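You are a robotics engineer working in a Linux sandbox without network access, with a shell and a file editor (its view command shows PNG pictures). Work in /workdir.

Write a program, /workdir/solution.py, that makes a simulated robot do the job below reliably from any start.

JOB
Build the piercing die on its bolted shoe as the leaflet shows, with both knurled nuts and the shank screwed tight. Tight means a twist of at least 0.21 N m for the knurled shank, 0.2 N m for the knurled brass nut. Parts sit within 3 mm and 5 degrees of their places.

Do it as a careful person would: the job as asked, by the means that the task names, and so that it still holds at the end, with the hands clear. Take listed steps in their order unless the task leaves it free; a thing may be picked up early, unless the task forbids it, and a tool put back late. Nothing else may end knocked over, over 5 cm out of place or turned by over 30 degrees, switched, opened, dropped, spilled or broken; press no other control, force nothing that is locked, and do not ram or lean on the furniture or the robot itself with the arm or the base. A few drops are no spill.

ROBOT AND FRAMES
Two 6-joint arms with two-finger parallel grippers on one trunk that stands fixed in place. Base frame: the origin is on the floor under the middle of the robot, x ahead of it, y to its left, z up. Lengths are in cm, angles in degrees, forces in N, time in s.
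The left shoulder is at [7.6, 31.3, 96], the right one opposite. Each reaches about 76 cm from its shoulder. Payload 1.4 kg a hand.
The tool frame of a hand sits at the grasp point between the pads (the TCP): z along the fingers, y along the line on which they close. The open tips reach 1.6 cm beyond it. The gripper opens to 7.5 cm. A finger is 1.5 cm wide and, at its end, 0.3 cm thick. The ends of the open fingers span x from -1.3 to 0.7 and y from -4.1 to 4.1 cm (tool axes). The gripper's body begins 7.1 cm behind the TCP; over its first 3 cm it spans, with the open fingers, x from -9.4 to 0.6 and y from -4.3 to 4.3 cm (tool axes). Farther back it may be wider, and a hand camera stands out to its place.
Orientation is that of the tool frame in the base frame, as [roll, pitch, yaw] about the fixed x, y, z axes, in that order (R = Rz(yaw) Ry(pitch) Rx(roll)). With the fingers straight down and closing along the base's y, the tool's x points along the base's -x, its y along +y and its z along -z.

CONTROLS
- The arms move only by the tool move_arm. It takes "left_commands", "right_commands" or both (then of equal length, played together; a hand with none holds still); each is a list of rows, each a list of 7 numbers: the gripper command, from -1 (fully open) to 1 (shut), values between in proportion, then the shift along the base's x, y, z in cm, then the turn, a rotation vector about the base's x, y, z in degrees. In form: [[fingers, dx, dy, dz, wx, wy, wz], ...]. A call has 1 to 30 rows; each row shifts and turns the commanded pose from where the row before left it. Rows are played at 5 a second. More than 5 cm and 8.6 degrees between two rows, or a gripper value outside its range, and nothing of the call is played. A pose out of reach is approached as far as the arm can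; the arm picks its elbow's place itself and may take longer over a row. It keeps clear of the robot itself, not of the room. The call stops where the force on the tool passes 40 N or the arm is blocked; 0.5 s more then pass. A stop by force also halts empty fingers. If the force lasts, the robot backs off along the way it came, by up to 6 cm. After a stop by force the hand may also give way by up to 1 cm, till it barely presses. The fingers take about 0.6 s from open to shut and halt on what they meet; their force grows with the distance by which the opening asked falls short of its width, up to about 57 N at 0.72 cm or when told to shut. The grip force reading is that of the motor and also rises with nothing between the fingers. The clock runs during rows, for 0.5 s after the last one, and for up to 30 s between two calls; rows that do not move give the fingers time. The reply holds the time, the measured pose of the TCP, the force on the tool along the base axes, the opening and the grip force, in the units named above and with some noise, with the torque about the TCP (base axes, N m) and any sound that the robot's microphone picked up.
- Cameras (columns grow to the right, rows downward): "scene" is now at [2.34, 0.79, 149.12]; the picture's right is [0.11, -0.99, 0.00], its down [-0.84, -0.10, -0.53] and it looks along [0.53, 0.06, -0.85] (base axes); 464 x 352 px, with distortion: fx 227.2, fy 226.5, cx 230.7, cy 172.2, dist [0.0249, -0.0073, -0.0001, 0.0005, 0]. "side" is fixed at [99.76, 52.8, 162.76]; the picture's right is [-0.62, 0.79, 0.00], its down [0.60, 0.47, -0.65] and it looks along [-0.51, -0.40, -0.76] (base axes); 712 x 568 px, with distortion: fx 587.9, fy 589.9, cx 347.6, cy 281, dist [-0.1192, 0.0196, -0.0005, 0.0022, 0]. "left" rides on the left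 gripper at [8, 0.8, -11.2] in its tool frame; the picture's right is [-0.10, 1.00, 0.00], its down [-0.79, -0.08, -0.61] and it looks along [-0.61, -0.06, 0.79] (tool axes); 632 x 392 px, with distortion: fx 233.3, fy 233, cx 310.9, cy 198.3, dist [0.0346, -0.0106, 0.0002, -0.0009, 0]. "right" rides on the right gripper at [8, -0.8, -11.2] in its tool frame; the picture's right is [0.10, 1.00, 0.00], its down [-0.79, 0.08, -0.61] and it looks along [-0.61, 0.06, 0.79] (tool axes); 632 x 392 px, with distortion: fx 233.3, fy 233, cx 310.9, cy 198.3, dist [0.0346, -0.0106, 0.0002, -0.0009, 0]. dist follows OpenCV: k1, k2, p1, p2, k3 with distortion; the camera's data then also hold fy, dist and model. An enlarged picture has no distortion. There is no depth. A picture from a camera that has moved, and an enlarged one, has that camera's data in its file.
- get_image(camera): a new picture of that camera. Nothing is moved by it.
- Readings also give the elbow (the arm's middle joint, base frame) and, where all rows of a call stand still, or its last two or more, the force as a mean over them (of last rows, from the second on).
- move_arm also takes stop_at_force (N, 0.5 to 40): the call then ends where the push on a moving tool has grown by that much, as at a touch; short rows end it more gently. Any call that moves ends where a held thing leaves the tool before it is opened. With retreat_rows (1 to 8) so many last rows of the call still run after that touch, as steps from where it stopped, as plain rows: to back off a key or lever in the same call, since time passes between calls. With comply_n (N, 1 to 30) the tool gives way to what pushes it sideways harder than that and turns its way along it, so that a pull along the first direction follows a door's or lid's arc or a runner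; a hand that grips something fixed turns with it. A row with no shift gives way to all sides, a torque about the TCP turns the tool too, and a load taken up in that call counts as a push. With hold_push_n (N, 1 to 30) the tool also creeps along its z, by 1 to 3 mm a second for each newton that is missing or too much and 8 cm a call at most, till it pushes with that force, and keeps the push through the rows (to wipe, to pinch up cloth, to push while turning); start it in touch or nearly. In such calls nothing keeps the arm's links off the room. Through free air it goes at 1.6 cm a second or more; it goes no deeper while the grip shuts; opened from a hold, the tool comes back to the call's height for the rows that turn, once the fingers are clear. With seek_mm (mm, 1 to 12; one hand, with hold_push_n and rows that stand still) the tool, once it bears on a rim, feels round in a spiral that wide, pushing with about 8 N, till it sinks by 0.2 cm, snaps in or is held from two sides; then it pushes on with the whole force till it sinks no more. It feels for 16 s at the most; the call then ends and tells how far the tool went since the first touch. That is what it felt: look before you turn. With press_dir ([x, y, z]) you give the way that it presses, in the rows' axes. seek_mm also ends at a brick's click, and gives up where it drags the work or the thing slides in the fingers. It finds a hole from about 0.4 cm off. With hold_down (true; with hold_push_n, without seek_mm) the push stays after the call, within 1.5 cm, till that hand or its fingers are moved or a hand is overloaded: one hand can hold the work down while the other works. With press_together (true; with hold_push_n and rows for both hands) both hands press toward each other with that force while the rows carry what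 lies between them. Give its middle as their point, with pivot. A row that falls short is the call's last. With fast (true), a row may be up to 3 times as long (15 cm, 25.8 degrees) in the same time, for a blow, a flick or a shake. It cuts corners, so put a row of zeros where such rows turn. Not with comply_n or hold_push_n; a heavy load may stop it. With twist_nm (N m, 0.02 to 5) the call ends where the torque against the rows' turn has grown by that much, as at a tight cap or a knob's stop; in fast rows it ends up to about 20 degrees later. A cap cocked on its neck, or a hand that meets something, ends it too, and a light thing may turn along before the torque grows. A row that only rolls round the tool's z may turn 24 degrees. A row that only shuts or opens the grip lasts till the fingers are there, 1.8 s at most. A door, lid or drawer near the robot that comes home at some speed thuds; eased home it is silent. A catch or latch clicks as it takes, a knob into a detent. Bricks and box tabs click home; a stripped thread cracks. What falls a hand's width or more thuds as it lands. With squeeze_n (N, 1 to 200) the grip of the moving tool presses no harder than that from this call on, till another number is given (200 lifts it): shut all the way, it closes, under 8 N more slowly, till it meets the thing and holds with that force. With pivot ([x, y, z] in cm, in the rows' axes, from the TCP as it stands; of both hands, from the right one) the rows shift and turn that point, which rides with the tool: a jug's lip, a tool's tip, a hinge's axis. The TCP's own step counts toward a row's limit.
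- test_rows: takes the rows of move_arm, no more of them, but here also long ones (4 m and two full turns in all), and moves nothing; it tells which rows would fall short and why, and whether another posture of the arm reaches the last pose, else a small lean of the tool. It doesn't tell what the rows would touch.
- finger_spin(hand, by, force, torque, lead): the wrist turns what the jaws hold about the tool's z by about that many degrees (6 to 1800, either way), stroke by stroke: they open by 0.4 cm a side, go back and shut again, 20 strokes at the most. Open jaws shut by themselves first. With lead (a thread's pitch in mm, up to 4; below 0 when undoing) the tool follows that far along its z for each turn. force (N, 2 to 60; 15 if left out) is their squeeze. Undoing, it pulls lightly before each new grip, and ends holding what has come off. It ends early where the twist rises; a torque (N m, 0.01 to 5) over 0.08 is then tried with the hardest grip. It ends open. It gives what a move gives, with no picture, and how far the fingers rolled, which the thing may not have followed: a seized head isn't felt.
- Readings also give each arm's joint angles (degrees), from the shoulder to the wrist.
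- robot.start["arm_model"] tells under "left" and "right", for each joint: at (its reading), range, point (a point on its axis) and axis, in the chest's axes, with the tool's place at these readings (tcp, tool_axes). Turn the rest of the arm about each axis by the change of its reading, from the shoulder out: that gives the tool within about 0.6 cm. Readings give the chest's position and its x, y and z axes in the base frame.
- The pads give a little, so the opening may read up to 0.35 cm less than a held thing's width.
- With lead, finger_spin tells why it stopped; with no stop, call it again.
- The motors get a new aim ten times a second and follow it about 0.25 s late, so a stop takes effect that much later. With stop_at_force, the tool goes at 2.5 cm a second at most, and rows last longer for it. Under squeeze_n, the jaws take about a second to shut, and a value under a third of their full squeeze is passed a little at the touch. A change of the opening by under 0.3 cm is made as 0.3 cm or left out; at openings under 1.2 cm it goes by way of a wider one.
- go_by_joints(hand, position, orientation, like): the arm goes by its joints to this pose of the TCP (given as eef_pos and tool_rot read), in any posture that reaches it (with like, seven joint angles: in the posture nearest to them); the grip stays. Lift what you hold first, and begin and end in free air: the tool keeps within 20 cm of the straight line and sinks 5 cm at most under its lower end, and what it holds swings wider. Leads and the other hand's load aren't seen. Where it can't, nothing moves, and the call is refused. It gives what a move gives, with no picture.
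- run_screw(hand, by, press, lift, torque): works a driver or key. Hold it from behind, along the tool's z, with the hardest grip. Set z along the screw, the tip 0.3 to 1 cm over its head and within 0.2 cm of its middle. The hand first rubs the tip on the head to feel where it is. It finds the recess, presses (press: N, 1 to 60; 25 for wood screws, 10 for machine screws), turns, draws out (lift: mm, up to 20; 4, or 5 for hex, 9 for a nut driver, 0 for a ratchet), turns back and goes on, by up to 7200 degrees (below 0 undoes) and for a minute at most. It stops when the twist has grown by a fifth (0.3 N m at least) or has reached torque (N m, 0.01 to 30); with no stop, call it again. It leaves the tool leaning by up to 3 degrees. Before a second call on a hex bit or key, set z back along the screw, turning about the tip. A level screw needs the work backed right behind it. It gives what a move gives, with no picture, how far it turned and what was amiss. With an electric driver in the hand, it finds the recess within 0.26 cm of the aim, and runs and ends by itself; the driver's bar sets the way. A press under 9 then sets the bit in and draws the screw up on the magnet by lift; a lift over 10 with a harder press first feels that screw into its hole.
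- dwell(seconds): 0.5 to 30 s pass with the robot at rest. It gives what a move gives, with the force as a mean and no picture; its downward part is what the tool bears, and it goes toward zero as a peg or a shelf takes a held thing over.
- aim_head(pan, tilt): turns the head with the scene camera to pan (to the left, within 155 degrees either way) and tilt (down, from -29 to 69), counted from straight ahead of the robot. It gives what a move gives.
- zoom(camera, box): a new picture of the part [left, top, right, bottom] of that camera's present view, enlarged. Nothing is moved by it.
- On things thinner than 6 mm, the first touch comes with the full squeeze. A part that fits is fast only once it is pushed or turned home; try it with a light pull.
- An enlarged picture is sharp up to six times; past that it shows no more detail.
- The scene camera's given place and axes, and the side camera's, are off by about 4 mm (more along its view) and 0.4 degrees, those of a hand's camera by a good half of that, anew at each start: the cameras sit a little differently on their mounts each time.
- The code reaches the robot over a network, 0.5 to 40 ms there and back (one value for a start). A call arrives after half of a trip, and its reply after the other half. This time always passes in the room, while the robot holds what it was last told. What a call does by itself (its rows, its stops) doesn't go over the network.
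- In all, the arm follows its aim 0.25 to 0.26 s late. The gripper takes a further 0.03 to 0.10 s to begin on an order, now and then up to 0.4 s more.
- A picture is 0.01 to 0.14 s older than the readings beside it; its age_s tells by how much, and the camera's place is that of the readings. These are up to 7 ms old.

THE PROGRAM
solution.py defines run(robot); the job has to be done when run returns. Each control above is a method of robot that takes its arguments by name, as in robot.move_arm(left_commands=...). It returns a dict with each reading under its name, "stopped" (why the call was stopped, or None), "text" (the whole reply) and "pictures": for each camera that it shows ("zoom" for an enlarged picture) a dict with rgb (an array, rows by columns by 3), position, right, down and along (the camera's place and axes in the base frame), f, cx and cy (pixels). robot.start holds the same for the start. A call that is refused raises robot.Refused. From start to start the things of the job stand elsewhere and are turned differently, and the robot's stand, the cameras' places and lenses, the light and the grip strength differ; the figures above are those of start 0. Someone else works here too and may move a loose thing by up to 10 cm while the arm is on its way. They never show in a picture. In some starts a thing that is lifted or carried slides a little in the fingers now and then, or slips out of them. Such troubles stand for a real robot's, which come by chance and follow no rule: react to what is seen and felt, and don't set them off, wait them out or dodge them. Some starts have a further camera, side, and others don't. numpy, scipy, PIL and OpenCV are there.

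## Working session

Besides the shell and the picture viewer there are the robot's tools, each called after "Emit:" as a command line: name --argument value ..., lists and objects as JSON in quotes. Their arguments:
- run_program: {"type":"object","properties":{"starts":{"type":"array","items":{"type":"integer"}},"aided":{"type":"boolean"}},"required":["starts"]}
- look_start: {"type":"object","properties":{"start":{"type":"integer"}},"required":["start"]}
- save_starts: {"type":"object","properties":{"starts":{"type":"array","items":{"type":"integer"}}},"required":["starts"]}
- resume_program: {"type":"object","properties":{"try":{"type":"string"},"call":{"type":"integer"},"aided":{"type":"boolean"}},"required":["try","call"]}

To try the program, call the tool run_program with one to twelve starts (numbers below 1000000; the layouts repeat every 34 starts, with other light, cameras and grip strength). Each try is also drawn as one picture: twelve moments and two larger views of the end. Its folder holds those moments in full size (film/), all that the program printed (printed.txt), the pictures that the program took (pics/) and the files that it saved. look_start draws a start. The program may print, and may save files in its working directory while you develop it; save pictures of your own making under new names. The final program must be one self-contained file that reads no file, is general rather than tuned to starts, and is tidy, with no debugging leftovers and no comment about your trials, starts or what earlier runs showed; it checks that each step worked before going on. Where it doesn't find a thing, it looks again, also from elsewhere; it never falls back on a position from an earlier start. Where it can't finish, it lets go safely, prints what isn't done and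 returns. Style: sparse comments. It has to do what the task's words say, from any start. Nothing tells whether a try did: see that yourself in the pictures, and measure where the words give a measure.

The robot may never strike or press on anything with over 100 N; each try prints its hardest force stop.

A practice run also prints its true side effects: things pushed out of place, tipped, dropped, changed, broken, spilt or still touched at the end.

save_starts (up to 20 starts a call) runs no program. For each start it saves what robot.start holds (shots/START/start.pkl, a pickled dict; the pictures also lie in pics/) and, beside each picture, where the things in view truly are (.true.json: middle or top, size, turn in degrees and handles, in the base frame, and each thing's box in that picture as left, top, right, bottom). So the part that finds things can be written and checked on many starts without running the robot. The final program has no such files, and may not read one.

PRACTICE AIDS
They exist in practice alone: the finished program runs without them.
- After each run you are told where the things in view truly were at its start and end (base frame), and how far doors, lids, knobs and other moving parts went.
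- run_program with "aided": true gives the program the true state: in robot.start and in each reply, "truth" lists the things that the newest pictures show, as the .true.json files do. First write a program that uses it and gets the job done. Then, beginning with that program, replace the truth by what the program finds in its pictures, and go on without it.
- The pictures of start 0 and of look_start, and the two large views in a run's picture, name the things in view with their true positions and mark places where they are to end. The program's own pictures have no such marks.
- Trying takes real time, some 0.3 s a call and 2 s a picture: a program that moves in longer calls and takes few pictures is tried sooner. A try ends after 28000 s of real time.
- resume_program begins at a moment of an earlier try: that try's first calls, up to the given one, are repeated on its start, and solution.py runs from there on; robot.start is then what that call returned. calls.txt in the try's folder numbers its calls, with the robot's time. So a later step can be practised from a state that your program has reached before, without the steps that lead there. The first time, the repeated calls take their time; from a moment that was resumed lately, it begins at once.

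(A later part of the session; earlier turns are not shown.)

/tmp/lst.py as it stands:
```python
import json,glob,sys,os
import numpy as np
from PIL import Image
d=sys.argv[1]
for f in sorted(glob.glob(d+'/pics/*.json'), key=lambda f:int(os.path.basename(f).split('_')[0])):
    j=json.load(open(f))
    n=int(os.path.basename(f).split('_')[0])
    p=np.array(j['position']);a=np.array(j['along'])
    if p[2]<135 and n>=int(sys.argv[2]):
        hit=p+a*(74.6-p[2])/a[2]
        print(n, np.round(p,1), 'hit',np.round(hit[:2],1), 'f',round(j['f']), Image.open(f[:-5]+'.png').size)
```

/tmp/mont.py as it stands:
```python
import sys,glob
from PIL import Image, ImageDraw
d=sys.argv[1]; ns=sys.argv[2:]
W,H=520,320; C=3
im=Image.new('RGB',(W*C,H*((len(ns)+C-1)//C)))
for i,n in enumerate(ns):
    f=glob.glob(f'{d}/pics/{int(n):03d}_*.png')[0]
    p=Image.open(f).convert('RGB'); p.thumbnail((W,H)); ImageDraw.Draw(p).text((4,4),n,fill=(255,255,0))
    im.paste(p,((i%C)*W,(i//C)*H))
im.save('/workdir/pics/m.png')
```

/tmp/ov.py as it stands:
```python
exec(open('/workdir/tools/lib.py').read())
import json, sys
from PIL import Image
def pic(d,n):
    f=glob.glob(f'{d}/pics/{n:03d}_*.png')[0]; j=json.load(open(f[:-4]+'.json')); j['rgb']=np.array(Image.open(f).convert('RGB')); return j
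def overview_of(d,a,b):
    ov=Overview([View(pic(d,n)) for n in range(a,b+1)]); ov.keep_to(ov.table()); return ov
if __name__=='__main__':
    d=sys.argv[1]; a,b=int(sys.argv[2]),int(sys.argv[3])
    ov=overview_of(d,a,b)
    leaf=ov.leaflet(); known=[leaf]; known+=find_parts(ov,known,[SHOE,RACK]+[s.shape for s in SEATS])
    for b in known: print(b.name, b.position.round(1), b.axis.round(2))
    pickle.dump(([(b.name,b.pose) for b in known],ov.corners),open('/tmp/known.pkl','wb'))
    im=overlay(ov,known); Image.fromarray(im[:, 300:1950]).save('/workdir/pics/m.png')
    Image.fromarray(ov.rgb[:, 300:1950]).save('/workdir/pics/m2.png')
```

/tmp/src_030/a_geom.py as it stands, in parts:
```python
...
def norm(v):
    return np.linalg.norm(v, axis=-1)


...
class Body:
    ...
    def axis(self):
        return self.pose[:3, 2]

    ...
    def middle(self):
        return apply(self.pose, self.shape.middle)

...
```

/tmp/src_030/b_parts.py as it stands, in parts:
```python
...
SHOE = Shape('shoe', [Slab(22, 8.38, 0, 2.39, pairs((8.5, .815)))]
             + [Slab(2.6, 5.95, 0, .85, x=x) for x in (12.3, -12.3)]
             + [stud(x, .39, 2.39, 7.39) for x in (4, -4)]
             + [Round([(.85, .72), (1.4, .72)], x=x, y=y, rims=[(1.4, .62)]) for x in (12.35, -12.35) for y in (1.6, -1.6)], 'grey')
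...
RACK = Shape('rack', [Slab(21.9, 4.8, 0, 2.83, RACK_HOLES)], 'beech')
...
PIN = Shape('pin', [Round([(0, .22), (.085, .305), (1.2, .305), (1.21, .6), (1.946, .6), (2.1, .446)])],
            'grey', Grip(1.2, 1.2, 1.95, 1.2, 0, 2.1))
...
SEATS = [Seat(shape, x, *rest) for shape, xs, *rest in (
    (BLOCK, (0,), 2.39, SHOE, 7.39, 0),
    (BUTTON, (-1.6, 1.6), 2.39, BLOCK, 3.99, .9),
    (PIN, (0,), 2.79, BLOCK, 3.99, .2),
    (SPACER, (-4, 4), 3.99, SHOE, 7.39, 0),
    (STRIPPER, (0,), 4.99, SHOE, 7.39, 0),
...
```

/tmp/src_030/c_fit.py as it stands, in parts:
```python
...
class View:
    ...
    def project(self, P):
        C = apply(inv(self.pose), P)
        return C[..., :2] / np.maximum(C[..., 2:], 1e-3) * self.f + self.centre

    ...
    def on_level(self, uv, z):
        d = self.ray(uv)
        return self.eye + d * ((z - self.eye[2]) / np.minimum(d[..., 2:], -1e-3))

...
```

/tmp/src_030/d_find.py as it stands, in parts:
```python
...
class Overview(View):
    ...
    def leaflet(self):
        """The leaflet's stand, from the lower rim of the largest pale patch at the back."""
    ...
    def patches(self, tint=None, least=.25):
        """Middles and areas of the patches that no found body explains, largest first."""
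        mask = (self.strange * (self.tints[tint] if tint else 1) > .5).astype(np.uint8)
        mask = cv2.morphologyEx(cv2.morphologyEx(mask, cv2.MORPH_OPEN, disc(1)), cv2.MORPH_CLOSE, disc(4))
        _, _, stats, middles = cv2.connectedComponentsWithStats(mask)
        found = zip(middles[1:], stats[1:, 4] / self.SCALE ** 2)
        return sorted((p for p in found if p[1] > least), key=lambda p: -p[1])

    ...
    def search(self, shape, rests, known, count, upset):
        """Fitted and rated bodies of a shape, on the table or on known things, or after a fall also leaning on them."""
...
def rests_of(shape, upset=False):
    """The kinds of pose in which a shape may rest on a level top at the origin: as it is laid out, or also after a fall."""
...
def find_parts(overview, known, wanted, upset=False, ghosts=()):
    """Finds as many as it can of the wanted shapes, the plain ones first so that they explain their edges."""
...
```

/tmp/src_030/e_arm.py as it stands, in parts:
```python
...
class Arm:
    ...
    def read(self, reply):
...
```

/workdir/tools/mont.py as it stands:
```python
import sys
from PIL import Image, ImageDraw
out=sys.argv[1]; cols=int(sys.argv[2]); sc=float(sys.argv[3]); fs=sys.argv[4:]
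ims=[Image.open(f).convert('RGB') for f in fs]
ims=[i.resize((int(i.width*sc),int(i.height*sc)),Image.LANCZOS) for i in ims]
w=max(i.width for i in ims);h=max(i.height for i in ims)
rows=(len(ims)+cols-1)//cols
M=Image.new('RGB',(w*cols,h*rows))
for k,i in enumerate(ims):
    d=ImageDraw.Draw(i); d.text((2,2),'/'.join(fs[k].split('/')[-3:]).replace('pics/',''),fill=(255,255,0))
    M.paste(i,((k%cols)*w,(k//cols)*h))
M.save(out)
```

View /workdir/runs/030_start29/film.png

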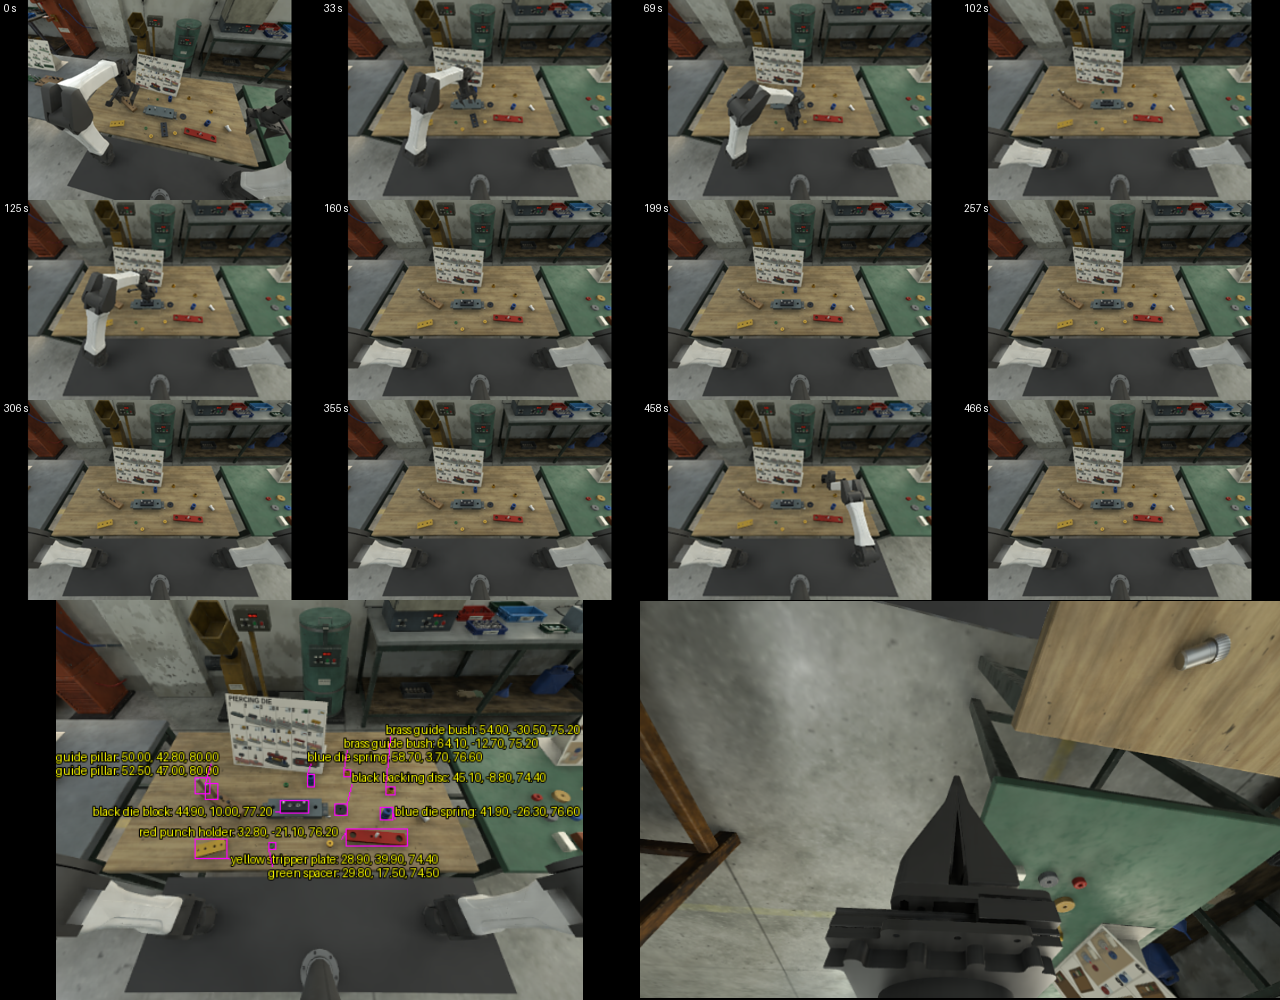

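View /workdir/pics/m.png

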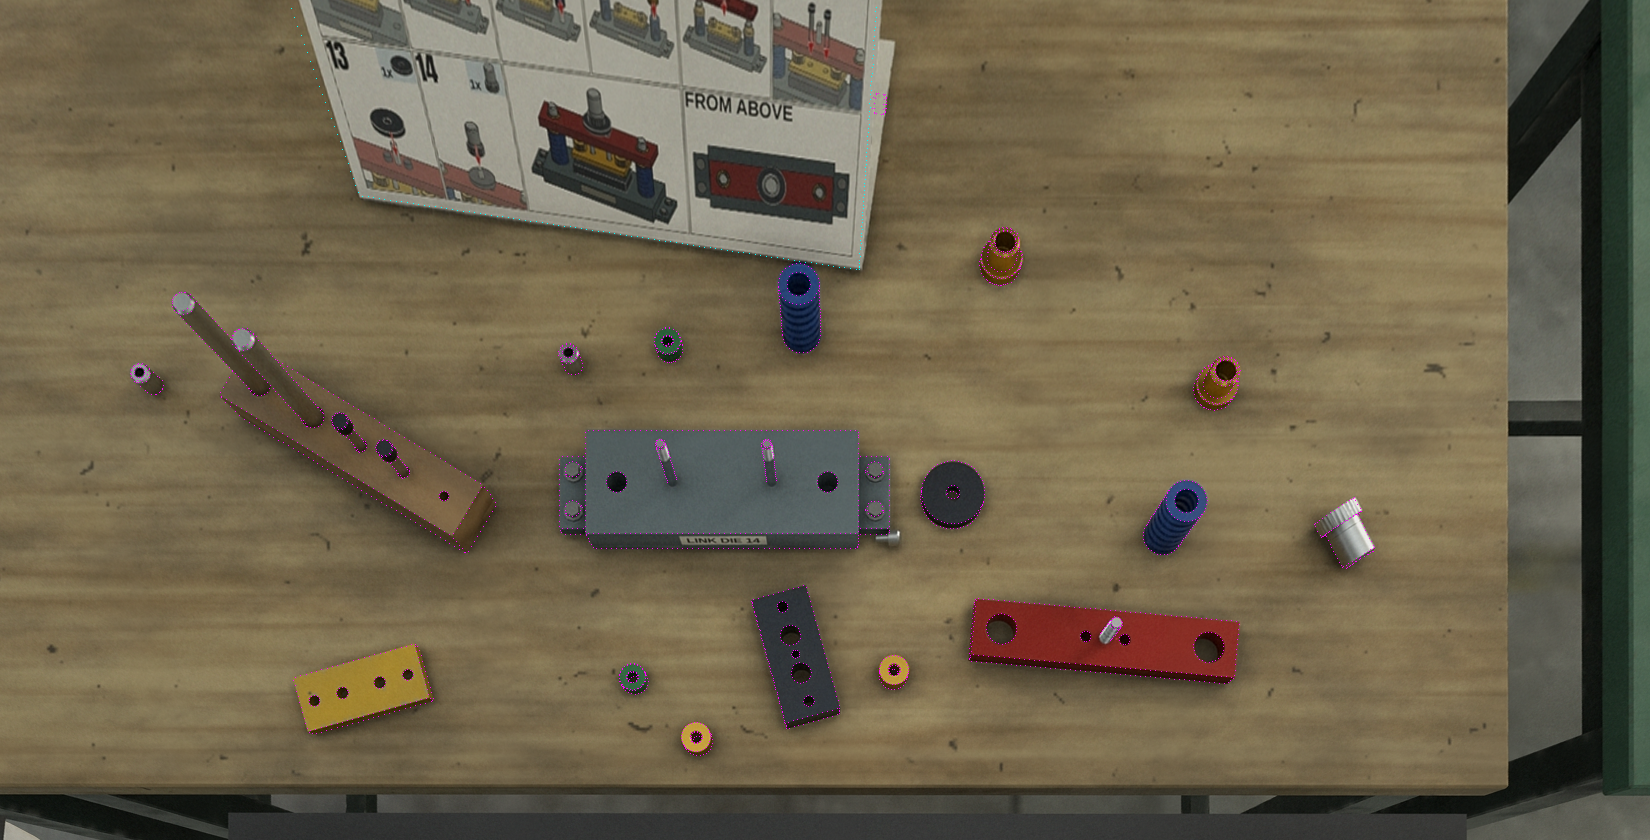

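```bash
cd /workdir; cat src/b_parts.py; cat > /tmp/d29.py <<'EOF'
__name__='x'
exec(open('/tmp/ov.py').read())
d='/workdir/runs/030_start29'
ov=overview_of(d,8,24)
leaf=ov.leaflet(); known=[leaf]; known+=find_parts(ov,known,[SHOE,RACK]+[s.shape for s in SEATS if s.shape is not PIN])
for rests in rests_of(PIN):
    hints,tops=ov.hints(PIN,rests,12)
    print([ (ov.on_level(uv,74.5)[:2].round(1),k) for uv,k in hints])
    print([ (ov.on_level(uv,74.5)[:2].round(1),round(a,2)) for uv,a in ov.patches(PIN.tint)[:8]])
    for s,b in ov.search(PIN,rests,known,12,False): print('%.2f'%s,b.middle.round(1),b.axis.round(2))
u,v=ov.project(np.array([41.,-3.8,74.5])).astype(int)
crop=lambda a: cv2.resize(a[v-50:v+50,u-70:u+70],None,fx=4,fy=4,interpolation=cv2.INTER_CUBIC)
g=lambda a: np.dstack([np.clip(a*255,0,255).astype(np.uint8)]*3)
Image.fromarray(np.vstack([np.hstack([crop(ov.rgb),crop(g(ov.tints[PIN.tint]))]),np.hstack([crop(g(ov.strange)),crop(g(norm(ov.edges)))])])).save('/workdir/pics/m.png')
EOF
python3 /tmp/d29.py | grep -v found; python3 /tmp/lst.py runs/030_start29 25
```

```text
# ---------------------------------------------------------------- the kit

def tube(radius, height, bore, bevel=0.0, sink=0.0):
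    return Round(bevelled(radius, 0, height, bevel), bevelled(bore, 0, height, -sink))


def bevelled(radius, z0, z1, bevel):
    ends = [(z0, radius - bevel), (z0 + abs(bevel), radius), (z1 - abs(bevel), radius), (z1, radius - bevel)]
    return ends if bevel else ends[1:3]


def pairs(*holes):
    return [(side * x, r) for x, r in holes for side in (1, -1)]


def stud(x, radius, z0, z1):
    top = [(z1 - .11, radius), (z1, radius - .11)]
    return Round([(z0, radius)] + top, x=x, rims=top)


# Where a part is held: its width there, the stretch of its axis with that width, and the height of the finger tips;
# and where it is pressed: the opening of the fingers, and the height of the face that their tips bear on.
Grip = namedtuple('Grip', 'width low high tip straddle face')

SHOE = Shape('shoe', [Slab(22, 8.38, 0, 2.39, pairs((8.5, .815)))]
             + [Slab(2.6, 5.95, 0, .85, x=x) for x in (12.3, -12.3)]
             + [stud(x, .39, 2.39, 7.39) for x in (4, -4)]
             + [Round([(.85, .72), (1.4, .72)], x=x, y=y, rims=[(1.4, .62)]) for x in (12.35, -12.35) for y in (1.6, -1.6)], 'grey')
RACK_HOLES = [(-8.6, .91), (-3.6, .91), (.9, .5), (4.9, .5), (8.7, .38)]
RACK = Shape('rack', [Slab(21.9, 4.8, 0, 2.83, RACK_HOLES)], 'beech')
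LEAFLET = Shape('leaflet', [Slab(42, .5, 0, 31)], 'grey')

BLOCK = Shape('block', [Slab(10.4, 4.6, 0, 1.6, pairs((4, .435), (1.6, .822)) + [(0, .325)])],
              'grey', Grip(4.6, 0, 1.6, .3, 2.6, 1.6), 5.2)
STRIPPER = Shape('stripper', [Slab(10.4, 4.6, 0, .8, pairs((4, .44), (1.6, .48)))], 'gold', Grip(4.6, 0, .8, .15, 2.6, .8), 2)
HOLDER = Shape('holder', [Slab(21.6, 4.6, 0, 1.4, pairs((8.5, 1.24), (1.6, .425))), stud(0, .5, 1.4, 4.4)],
               'red', Grip(1, 1.4, 4.3, 1.8, 2.6, 1.4), 6)
BUTTON = Shape('button', [tube(.8, 1.6, .433, .104)], 'grey', Grip(1.6, .1, 1.5, .85, 0, 1.6))
PIN = Shape('pin', [Round([(0, .22), (.085, .305), (1.2, .305), (1.21, .6), (1.946, .6), (2.1, .446)])],
            'grey', Grip(1.2, 1.2, 1.95, 1.2, 0, 2.1))
SPACER = Shape('spacer', [tube(1.1, 1, .433, .05, .05)], 'green', Grip(2.2, 0, 1, .2, 1.5, 1))
NUT = Shape('nut', [tube(1.192, 1.2, .432, 0, .083)], 'gold', Grip(2.4, 0, 1.2, .3, 1.6, 1.2))
PILLAR = Shape('pillar', [Round(bevelled(.8, 0, 10.8, .16))], 'grey', Grip(1.6, .15, 10.65, 8.2, 0, 10.8), 1.7)
SPRING = Shape('spring', [tube(1.595, 5.2, .911)], 'blue', Grip(3.2, 0, 5.2, 3, 2.4, 5.2), 1)
BUSH = Shape('bush', [Round(bevelled(1.7, 0, .8, .05) + [(.81, 1.2), (2.257, 1.2), (2.4, 1.057)], bevelled(.836, 0, 2.4, -.05))],
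             'gold', Grip(2.4, .8, 2.25, 1.25, 2.8, .8), .7)
PUNCH = Shape('punch', [Round([(0, .4), (4.49, .4), (4.5, .65), (5.24, .65), (5.3, .59)])], 'grey', Grip(1.3, 4.5, 5.25, 4.35, 0, 5.3))
DISC = Shape('disc', [tube(2.6, .8, .55)], 'grey', Grip(5.2, 0, .8, .15, 2.6, .8), 1.3)
SHANK = Shape('shank', [Round([(0, 1.57), (1.19, 1.57), (1.2, 1.25), (4.2, 1.25), (4.4, 1.05)], [(0, .55), (1.6, .55), (1.61, -2)],
                              rims=[(0, 1.57), (0, .55), (1.19, 1.57), (1.2, 1.25), (4.2, 1.25), (4.4, 1.05)])],
              'grey', Grip(2.5, 1.2, 4.2, 2, 0, 4.4), 1.6)

# Colours as (log red/green, log green/blue) against the table's wood, and how far they may stray.
TINTS = dict(red=(.9, -.13, .45), gold=(.15, .85, .55), green=(-.75, .13, .4), blue=(-.5, -.8, .3),
             grey=(-.2, -.36, .26), beech=(.11, .05, .07), wood=(0, 0, .1))

REVERSIBLE = (BUTTON, SPACER, NUT, PILLAR, SPRING, DISC)
UNSTEADY = (PIN, PILLAR, PUNCH)
THREADED = (NUT, SHANK)
BULKY = (STRIPPER, PILLAR, SPRING, BUSH, HOLDER)
AFLOAT = (PILLAR, BUSH, PUNCH, DISC, SHANK)

# Where each part goes on the shoe: its x and z there, the part that guides it in, the level at which that begins,
# and how far above its seat the fingers have to let it go.
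Seat = namedtuple('Seat', 'shape x z guide entry drop')
SEATS = [Seat(shape, x, *rest) for shape, xs, *rest in (
    (BLOCK, (0,), 2.39, SHOE, 7.39, 0),
    (BUTTON, (-1.6, 1.6), 2.39, BLOCK, 3.99, .9),
    (PIN, (0,), 2.79, BLOCK, 3.99, .2),
    (SPACER, (-4, 4), 3.99, SHOE, 7.39, 0),
    (STRIPPER, (0,), 4.99, SHOE, 7.39, 0),
    (NUT, (-4, 4), 5.79, SHOE, 7.39, .8),
    (PILLAR, (-8.5, 8.5), .4, SHOE, 2.39, 0),
    (SPRING, (-8.5, 8.5), 2.39, PILLAR, 11.2, 0),
    (BUSH, (-8.5, 8.5), 7.59, PILLAR, 11.2, 0),
    (HOLDER, (0,), 8.39, BUSH, 9.99, 0),
    (PUNCH, (-1.6, 1.6), 5.29, HOLDER, 9.79, .3),
    (DISC, (0,), 10.59, HOLDER, 12.79, 0),
    (SHANK, (0,), 11.39, HOLDER, 12.79, .95)) for x in xs]
HOLDER_SEAT = next(seat for seat in SEATS if seat.shape is HOLDER)

# The upright faces of the holder: the outward way, the point that counts, and the points at which it may be pushed.
Face = namedtuple('Face', 'out mark points')
FACES = [Face(side * Y, 8.5 * end * X, np.outer([9.8, 6], end * X) + 2.3 * side * Y) for end in (1, -1) for side in (1, -1)]
FACES += [Face(end * X, 0 * X, 10.8 * end * X[None]) for end in (1, -1)]
[(array([78.7, 75.7]), np.int64(0)), (array([31.9, 77.3]), np.int64(0)), (array([55.2, 74.3]), np.int64(0)), (array([81.6, -4. ]), np.int64(0)), (array([54.2, 77.7]), np.int64(0)), (array([45.7, 13.7]), np.int64(0)), (array([56.6, 77.6]), np.int64(0)), (array([ 49.9, -55.9]), np.int64(0)), (array([ 78. , -55.8]), np.int64(0)), (array([25.1, 77.9]), np.int64(0)), (array([ 51.8, -55.8]), np.int64(0)), (array([81.9, 74.2]), np.int64(0))]
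[(array([77.9, -3.5]), np.float64(6.75)), (array([41.1, -4.7]), np.float64(0.27))]
0.36 [80.  -3.8 75.1] [0. 0. 1.]
0.19 [43.6 13.1 77.4] [ 0. -0.  1.]
0.23 [77.9 -3.6 75.1] [0. 0. 1.]
0.27 [40.4 -4.4 75. ] [0. 0. 1.]
[(array([55.5, 74.8]), np.int64(5)), (array([ 50.2, -56.3]), np.int64(14)), (array([57.1, 77.6]), np.int64(19)), (array([31.3, 77.5]), np.int64(9)), (array([54.3, 77.2]), np.int64(14)), (array([81.1, -3.8]), np.int64(9)), (array([43.4, 74.8]), np.int64(4)), (array([56.5, 77.2]), np.int64(15)), (array([ 51.8, -56.3]), np.int64(14)), (array([ 51. , -56.3]), np.int64(15)), (array([46.2, 77.2]), np.int64(15)), (array([43.6, 77.2]), np.int64(15))]
[(array([77.9, -3.5]), np.float64(6.75)), (array([41.1, -4.7]), np.float64(0.27))]
0.32 [79.6 -3.1 74.6] [-0.16 -0.99 -0.  ]
0.35 [79.4 -3.1 74.6] [-0.05  1.    0.  ]
0.30 [76.9 -2.8 74.6] [-0.04  1.    0.  ]
0.37 [76.9 -2.7 74.6] [-0.14 -0.99 -0.  ]
0.08 [41.9 -5.7 74.6] [-0.49 -0.87  0.  ]
0.14 [40.4 -4.3 74.6] [-0.83  0.55 -0.  ]
27 [43.8 20.8 98.5] hit [43.4  8.7] f 312 (632, 389)
29 [35.  15.3 98.8] hit [45.4  7.8] f 387 (632, 389)
32 [34.1  5.4 99. ] hit [46.   9.8] f 479 (632, 389)
37 [ 49.1 -10.3  96.1] hit [42.7 12.5] f 374 (632, 389)
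39 [30.4 -5.9 96.4] hit [45.3 12.3] f 468 (632, 389)
42 [23.5 12.4 96.3] hit [47.2 10.3] f 544 (632, 389)
46 [21.9  2.3 91.2] hit [32.8  5.4] f 501 (632, 389)
49 [22.5  2.1 89.5] hit [33.1  4.9] f 575 (632, 389)
56 [45.8 20.8 96.3] hit [44.   4.3] f 339 (632, 389)
59 [45.8 20.1 95.2] hit [44.1  4.1] f 340 (632, 389)
69 [45.7 20.2 91.6] hit [44.3  7.2] f 452 (632, 389)
73 [56.8 15.6 90.8] hit [55.5 28.2] f 962 (632, 389)
74 [56.8 15.6 90.8] hit [55.5 28.2] f 726 (632, 389)
98 [41.6 57.7 86. ] hit [61.8 56.3] f 879 (632, 389)
100 [42.5 57.6 84.9] hit [60.5 56.5] f 1395 (632, 389)
110 [47.  21.  89.3] hit [42.2 -7.4] f 1282 (632, 389)
111 [47.  21.  89.2] hit [42.2 -7.3] f 467 (632, 389)
113 [46.8 20.7 87.8] hit [42.6 -5.4] f 1391 (632, 389)
114 [46.8 20.7 87.8] hit [42.6 -5.4] f 443 (632, 389)
121 [47. 21. 88.] hit [42.1 -4.8] f 487 (632, 389)
202 [48.3 17.3 85.9] hit [67.8 16.4] f 866 (632, 389)
204 [48.6 17.5 85.1] hit [66.7 16.8] f 1395 (632, 389)
213 [41.6 23.8 89.5] hit [48.3 -2.6] f 1376 (632, 389)
214 [41.6 23.8 89.5] hit [48.3 -2.6] f 432 (632, 389)
216 [41.7 23.6 88.1] hit [48.  -0.7] f 1395 (632, 389)
217 [41.7 23.6 88.1] hit [48.  -0.7] f 408 (632, 389)
223 [41.6 23.7 88.6] hit [47.6 -0.7] f 625 (632, 389)
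265 [ 32.4  18.6 105.4] hit [59.   3.4] f 620 (632, 389)
268 [43.9 20.7 96.3] hit [73.3 11. ] f 1400 (632, 389)
269 [43.9 20.7 96.4] hit [73.3 11. ] f 1236 (632, 389)
291 [ 36.6  22.5 102.2] hit [73.5  9.6] f 605 (632, 389)
294 [ 35.8  16.8 105.5] hit [62.7  1.1] f 622 (632, 389)
296 [50.7 14.2 86.3] hit [84.5 12.8] f 945 (632, 389)
297 [50.7 14.2 86.2] hit [84.3 12.8] f 714 (632, 389)
320 [41.2 20.9 98.7] hit [90.1  3.3] f 605 (632, 389)
322 [40.6 18.8 98.4] hit [88.4 -1.6] f 602 (632, 389)
372 [41.  20.6 98.5] hit [88.5  3.3] f 604 (632, 389)
374 [40.6 18.7 98.4] hit [88.4 -1.7] f 601 (632, 389)
424 [41.2 20.6 98.5] hit [89.7  3. ] f 602 (632, 389)
426 [40.8 18.7 98.4] hit [88.9 -1.7] f 600 (632, 389)
431 [ 49.9 -17.7  96.6] hit [103.6   3.2] f 1400 (632, 389)
432 [ 49.9 -17.7  96.6] hit [103.6   3.2] f 1400 (632, 389)
454 [ 43.8 -19.9 102.1] hit [87.7 -2.3] f 616 (632, 389)
476 [ 41.5 -20.4 104.8] hit [74.8 -6.6] f 622 (632, 389)
478 [ 49.5 -24.6  92.8] hit [ 96.6 -14.2] f 1400 (632, 389)
479 [ 49.5 -24.6  92.7] hit [ 96.  -14.2] f 1186 (632, 389)
502 [ 42.9 -25.5 102. ] hit [ 87.  -14.6] f 616 (632, 389)
```

View /workdir/pics/m.png

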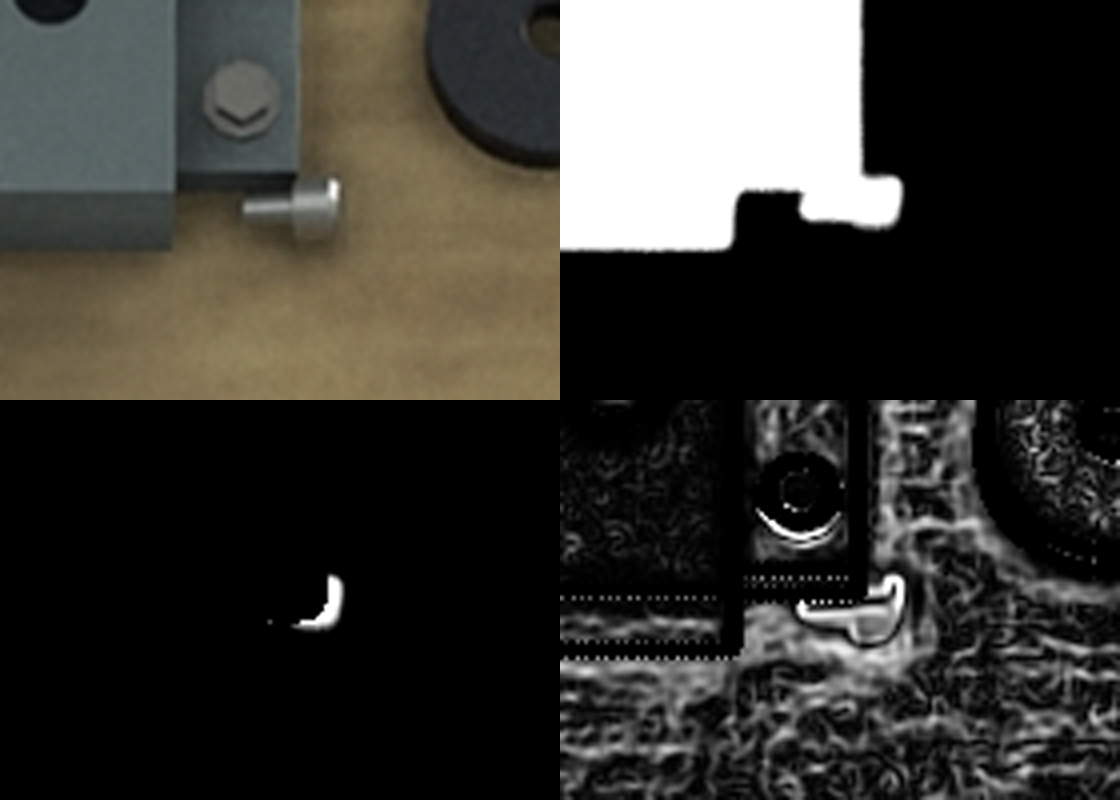

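```bash
cd /workdir; python3 /tmp/mont.py runs/030_start29 73 74 98 202 204 265 268 296 431; python3 - <<'EOF'
import json
for n in (73,74):
    j=json.load(open(f'/workdir/runs/030_start29/pics/{n:03d}_zoom.json')); print(j)
EOF
sed -n 66,80p runs/030_start29/calls.txt | cut -c1-250; cat src/c_fit.py
```

```text
{'position': [56.76, 15.61, 90.75], 'right': [-0.9978, -0.0547, 0.0378], 'down': [-0.0199, 0.788, 0.6153], 'along': [-0.0634, 0.6131, -0.7874], 'f': 962.0, 'cx': 298.7, 'cy': 407.3, 'age_s': 0.035}
{'position': [56.76, 15.61, 90.77], 'right': [-0.9978, -0.0547, 0.038], 'down': [-0.0198, 0.788, 0.6153], 'along': [-0.0636, 0.6131, -0.7874], 'f': 725.7, 'cx': 303.0, 'cy': 353.9, 'age_s': 0.043}
66 102.7 s zoom
67 102.8 s zoom
68 102.8 s zoom
69 102.8 s zoom
70 102.9 s zoom
71 102.9 s zoom
72 102.9 s zoom
73 103.0 s zoom
74 103.0 s zoom
75 103.0 s zoom
76 103.1 s zoom
77 103.1 s zoom
78 103.1 s zoom
79 103.2 s zoom
80 103.2 s zoom


# ---------------------------------------------------------------- fitting models to pictures

class View:
    """An undistorted picture and the pose of its camera."""

    def __init__(self, pic):
        self.f, self.centre = pic['f'], np.array([pic['cx'], pic['cy']])
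        rgb = np.ascontiguousarray(pic['rgb'])
        if pic.get('dist') is not None:
            lens = np.array([[self.f, 0, pic['cx']], [0, pic.get('fy', self.f), pic['cy']], [0, 0, 1]])
            square = np.array([[self.f, 0, pic['cx']], [0, self.f, pic['cy']], [0, 0, 1]])
            rgb = cv2.undistort(rgb, lens, np.array(pic['dist'], float), None, square)
        u, _, v = np.linalg.svd(np.c_[pic['right'], pic['down'], pic['along']])
        self.pose = frame(pic['position'], u @ v)
        self.rgb = rgb
        self.size = np.array(rgb.shape[1::-1])
        soft = cv2.GaussianBlur(rgb.astype(np.float32), (0, 0), .8)
        self.tones = cv2.transform(soft, np.array([[.33, .34, .33], [.75, -.75, 0], [.4, .4, -.8]]))
        rows = self.tones[::4]
        grain = np.median((norm(np.diff(rows, axis=1)) / (rows[:, 1:, 0] + 25))[rows[:, 1:, 0] > 0])
        self.faint = max(.012, 1.6 * grain)

    @property
    def eye(self):
        return self.pose[:3, 3]

    def project(self, P):
        C = apply(inv(self.pose), P)
        return C[..., :2] / np.maximum(C[..., 2:], 1e-3) * self.f + self.centre

    def ray(self, uv):
        uv = (np.asarray(uv, float) - self.centre) / self.f
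        return np.concatenate([uv, np.ones(uv.shape[:-1] + (1,))], -1) @ self.pose[:3, :3].T

    def on_level(self, uv, z):
        d = self.ray(uv)
        return self.eye + d * ((z - self.eye[2]) / np.minimum(d[..., 2:], -1e-3))

    def inside(self, uv, margin=3):
        return np.all((uv > margin) & (uv < self.size - 1 - margin), -1)

    def normals(self, P, D):
        along = unit(self.project(P + .01 * D) - self.project(P))
        return np.c_[-along[:, 1], along[:, 0]]

    @cached_property
    def edges(self):
        """Edge direction at doubled angle, saturated in contrast."""
        gx, gy = (cv2.Sobel(self.tones, -1, *d) for d in ((1, 0), (0, 1)))
        scale = (8 * (self.tones[..., 0] + 25)) ** 2
        xx, yy, xy = (np.einsum('ijk,ijk->ij', a, b) / scale for a, b in ((gx, gx), (gy, gy), (gx, gy)))
        around = cv2.GaussianBlur(xx + yy, (0, 0), 2.5)
        return np.dstack([xx - yy, 2 * xy]) / (.5 * (xx + yy) + around + np.float32(1.5 * self.faint) ** 2)[..., None]

    def nearest_edges(self, uv, n, reach):
        step = .5 if reach <= 4 else 1.0
        offsets = np.arange(-reach - 2 * step, reach + 2.1 * step, step)
        line = uv[:, None] + offsets[:, None] * n[:, None]
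        along = 1.3 * np.c_[-n[:, 1], n[:, 0]][:, None]
        tones = sum(sample(self.tones, line + k * along) for k in (-1, 0, 1)) / 3
        slope = norm(tones[:, 2:] - tones[:, :-2]) / (2 * step)
        a, b, c = slope[:, :-2], slope[:, 1:-1], slope[:, 2:]
        contrast = b / (tones[:, 2:-2, 0] + 25)
        place = offsets[2:-2] + step * .5 * (a - c) / np.minimum(a - 2 * b + c, -1e-6)
        clear = contrast ** 2 / (contrast ** 2 + (2 * self.faint) ** 2)
        merit = ((b >= a) & (b > c) & (contrast > self.faint)) * clear * np.exp(-(place / reach) ** 2 * 1.5)
        rows, best = np.arange(len(uv)), merit.argmax(1)
        found = merit[rows, best] > 0
        return np.where(found, place[rows, best], 0), found * clear[rows, best]


def sample(image, uv):
    shape = uv.shape[:-1]
    uv = uv.reshape(-1, 2).astype(np.float32)
    rows = np.zeros((len(uv) // 512 + 1, 512, 2), np.float32)
    rows.reshape(-1, 2)[:len(uv)] = uv
    got = cv2.remap(image, rows, None, cv2.INTER_LINEAR, borderMode=cv2.BORDER_REPLICATE)
    return got.reshape(len(rows) * 512, -1)[:len(uv)].reshape(shape + image.shape[2:])


def support(field, uv, n):
    """How well the edges of a picture run along model points with normals n, point by point."""
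    both = sample(field, uv)
    return both[..., 0] * (n[:, 0] ** 2 - n[:, 1] ** 2) + both[..., 1] * 2 * n[:, 0] * n[:, 1]


def outline(view, body, others=(), spacing=4.0):
    """Points (body frame) on those edges of a body that a view shows, and the edges' directions."""
    step = spacing * norm(body.middle - view.eye) / view.f
    P, D = body.edges(view.eye, step)
    W = apply(body.pose, P)
    keep = view.inside(view.project(W)) & ((W - view.eye) @ view.pose[:3, 2] > 2)
    P, D, W = P[keep], D[keep], W[keep]
    for other in others:
        if other is not body and len(P):
            keep = ~other.hides(W, view.eye, .1 if other.name == 'hand' else -.015)
            P, D, W = P[keep], D[keep], W[keep]
    return P, D


def drawn(view, body, P, D, pose=None):
    pose = body.pose if pose is None else pose
    W = apply(pose, P)
    return view.project(W), view.normals(W, D @ pose[:3, :3].T)


def match(view, body, others=()):
    """Mean edge support of a body as it is posed, and the number of points behind it."""
    P, D = outline(view, body, others, 2.5)
    if len(P) < 8:
        return 0.0, len(P)
    uv, n = drawn(view, body, P, D)
    return float(np.max([support(view.edges, uv + k * n, n) for k in (-.7, 0, .7)], 0).mean()), len(P)


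def slide(field, uv, n, reach, blur):
    """Edge support for every shift of a drawn outline within reach (pixels)."""
    low = np.floor(uv.min(0)).astype(int) - int(2 * blur)
    size = np.ceil(uv.max(0)).astype(int) - low + 1 + int(2 * blur)
    at = np.rint(uv - low).astype(int)
    stencil = np.zeros((size[1], size[0], 2), np.float32)
    np.add.at(stencil, (at[:, 1], at[:, 0]), np.c_[n[:, 0] ** 2 - n[:, 1] ** 2, 2 * n[:, 0] * n[:, 1]] / len(uv))
    move = np.float32([[1, 0, reach - low[0]], [0, 1, reach - low[1]]])
    window = cv2.warpAffine(field, move, tuple(int(s) for s in size + 2 * reach), flags=cv2.INTER_NEAREST)
    return cv2.matchTemplate(window, cv2.GaussianBlur(stencil, (0, 0), blur), cv2.TM_CCORR)


def peak(score):
    _, best, _, at = cv2.minMaxLoc(score)
    return best, np.array(at, float)


def likeliest(view, shape, poses, count, reach=2.5):
    """The few of many poses whose outlines fit a view best, each shifted level by up to so many cm to where it does."""
    scale, found = .4, []
    field = cv2.resize(view.edges, None, fx=scale, fy=scale, interpolation=cv2.INTER_AREA)
    for pose in poses:
        body = Body(shape, pose)
        P, D = outline(view, body)
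        if len(P) > 15:
            uv, n = drawn(view, body, P, D)
            pixels = int(reach * scale * view.f / norm(body.middle - view.eye))
            score, at = peak(slide(field, (uv + .5) * scale - .5, n, pixels, 1.5))
            found.append((score, shifted(pose, view.on_level(view.project(body.middle) + (at - pixels) / scale, body.middle[2]) - body.middle)))
    return [pose for _, pose in sorted(found, key=lambda hit: -hit[0])[:count]]


def offset(body):
    """Shift of the pivot and turn that have led a loosened body away from where it was expected."""
    return difference(body.expected, body.pose, body.pivot)


def sensitivity(view, W, n, body, movers):
    """How far points W of a body move in a picture, along n, for each shift and turn of the movers."""
    C = apply(inv(view.pose), W)
    pull = np.c_[n, -(n * C[:, :2]).sum(1) / C[:, 2]] * (view.f / C[:, 2:]) @ view.pose[:3, :3].T
    J = np.zeros((len(W), len(movers), 6))
    for k, mover in enumerate(movers):
        sign = int(mover is body or body in mover.riders) - int(view in mover.riders)
        if sign:
            J[:, k] = sign * np.c_[pull, np.radians(np.cross(W - apply(mover.pose, mover.pivot), pull))]
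    return J.reshape(len(W), -1)


def advance(movers, step):
    for mover, d in zip(movers, step.reshape(-1, 6)):
        mover.move_to(nudged(mover.pose, d, apply(mover.pose, mover.pivot)))


def refine(views, bodies, others=(), reaches=(6, 4, 3, 2, 1.5, 1.5), hand=None):
    """Moves the loosened bodies, and the hand that the views ride on, till the bodies' edges lie on those of the views."""
    movers = [b for b in [*bodies, hand] if b is not None and b.give is not None]
    prior = block_diag(*(np.linalg.inv(b.give) for b in movers))
    everything = [*bodies, *(o for o in others if o not in bodies)]
    for k, reach in enumerate(reaches):
        if k % 3 == 0:
            lines = [(v, b, *outline(v, b, everything)) for v in views for b in bodies]
        rows = [(np.zeros((1, len(prior))), [0.], [0.])]
        for view, body, P, D in lines:
            if len(P) >= 4:
                uv, n = drawn(view, body, P, D)
                miss, weight = view.nearest_edges(uv, n, reach)
                rows.append((sensitivity(view, apply(body.pose, P), n, body, movers), miss, weight / max(1, len(P) / 120)))
        J, miss, weight = (np.concatenate(v) for v in zip(*rows))
        back = -prior @ np.concatenate([offset(b) for b in movers])
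        step, noise = np.zeros(len(prior)), max(.5, reach / 3)
        for _ in range(4):
            w = weight / (1 + ((miss - J @ step) / noise) ** 2) / (3 * noise) ** 2
            info = prior + J.T @ (J * w[:, None])
            step = np.linalg.solve(info, back + J.T @ (w * miss))
        advance(movers, step)
    spread = np.linalg.inv(info)
    for k, mover in enumerate(movers):
        mover.spread = spread[6 * k:6 * k + 6, 6 * k:6 * k + 6]


def agreement(view, bodies, others):
    found = [match(view, b, [*bodies, *others]) for b in bodies]
    return sum(score * count for score, count in found) / max(sum(count for _, count in found), 40)


def lock_on(view, bodies, others=(), hand=None):
    """Searches a view over all the leeway of the bodies and the hand, fits there, and tells how well."""
    movers = [b for b in [*bodies, hand] if b is not None and b.give is not None]
    lines = [(b, *outline(view, b, [*bodies, *others])) for b in bodies]
    lines = [(*drawn(view, b, P, D), np.stack([sensitivity(view, apply(b.pose, P), np.tile(e, (len(P), 1)), b, movers)
                                               for e in np.eye(2)], 1)) for b, P, D in lines if len(P)]
    if sum(len(line[0]) for line in lines) < 15:
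        return 0.0
    uv, n, G = (np.concatenate(v) for v in zip(*lines))
    give, mean = block_diag(*(b.give for b in movers)), G.mean(0)
    drift = mean @ give @ mean.T + np.eye(2)
    gain = give @ mean.T @ np.linalg.inv(drift)
    draws = np.random.default_rng(0).multivariate_normal(np.zeros(len(give)), give - gain @ mean @ give, 60, check_valid='ignore')
    draws[0] = 0
    warp = np.sqrt(np.mean(((G @ draws.T) * n[..., None]).sum(1) ** 2))
    scale = float(np.clip(2 / warp, .25, .7))
    field = cv2.resize(view.edges, None, fx=scale, fy=scale, interpolation=cv2.INTER_AREA)
    reach = int(min(3.5 * np.sqrt(drift.diagonal().max()) + 4, 260) * scale)
    grid = np.stack(np.meshgrid(*[np.arange(-reach, reach + 1) / scale] * 2), -1)
    likely = np.exp(-((grid @ np.linalg.inv(drift)) * grid).sum(-1) / 40).astype(np.float32)
    peaks = []
    for draw in draws[:int(np.clip(8 * (warp * scale) ** 2, 4, 60))]:
        score, at = peak(slide(field, (uv + G @ draw + .5) * scale - .5, n, reach, 1.2) * likely)
        peaks.append((score, draw + gain @ (at - reach) / scale))
    things = movers + [rider for mover in movers for rider in mover.riders]

    def state():
        return [(thing, thing.pose, getattr(thing, 'expected', None)) for thing in things]

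    def restore(saved):
        for thing, pose, expected in saved:
            thing.pose, thing.expected = pose, expected

    start, tried = state(), []
    for _, step in sorted(peaks, key=lambda p: -p[0])[:5] + [(0, 0 * draws[0])]:
        restore(start)
        advance(movers, step)
        refine([view], bodies, others, (12, 9, 7, 5, 3, 2) if scale < .4 else (6, 4, 3, 2), hand)
        strain = sum(offset(b) @ np.linalg.solve(b.give, offset(b)) for b in movers if b is hand or len(movers) == 1)
        tried.append((agreement(view, bodies, others) - min(.004 * strain, .1), state()))
        if tried[-1][0] > .8:
            break
    score, best = max(tried, key=lambda t: t[0])
    restore(best)
    return score
```

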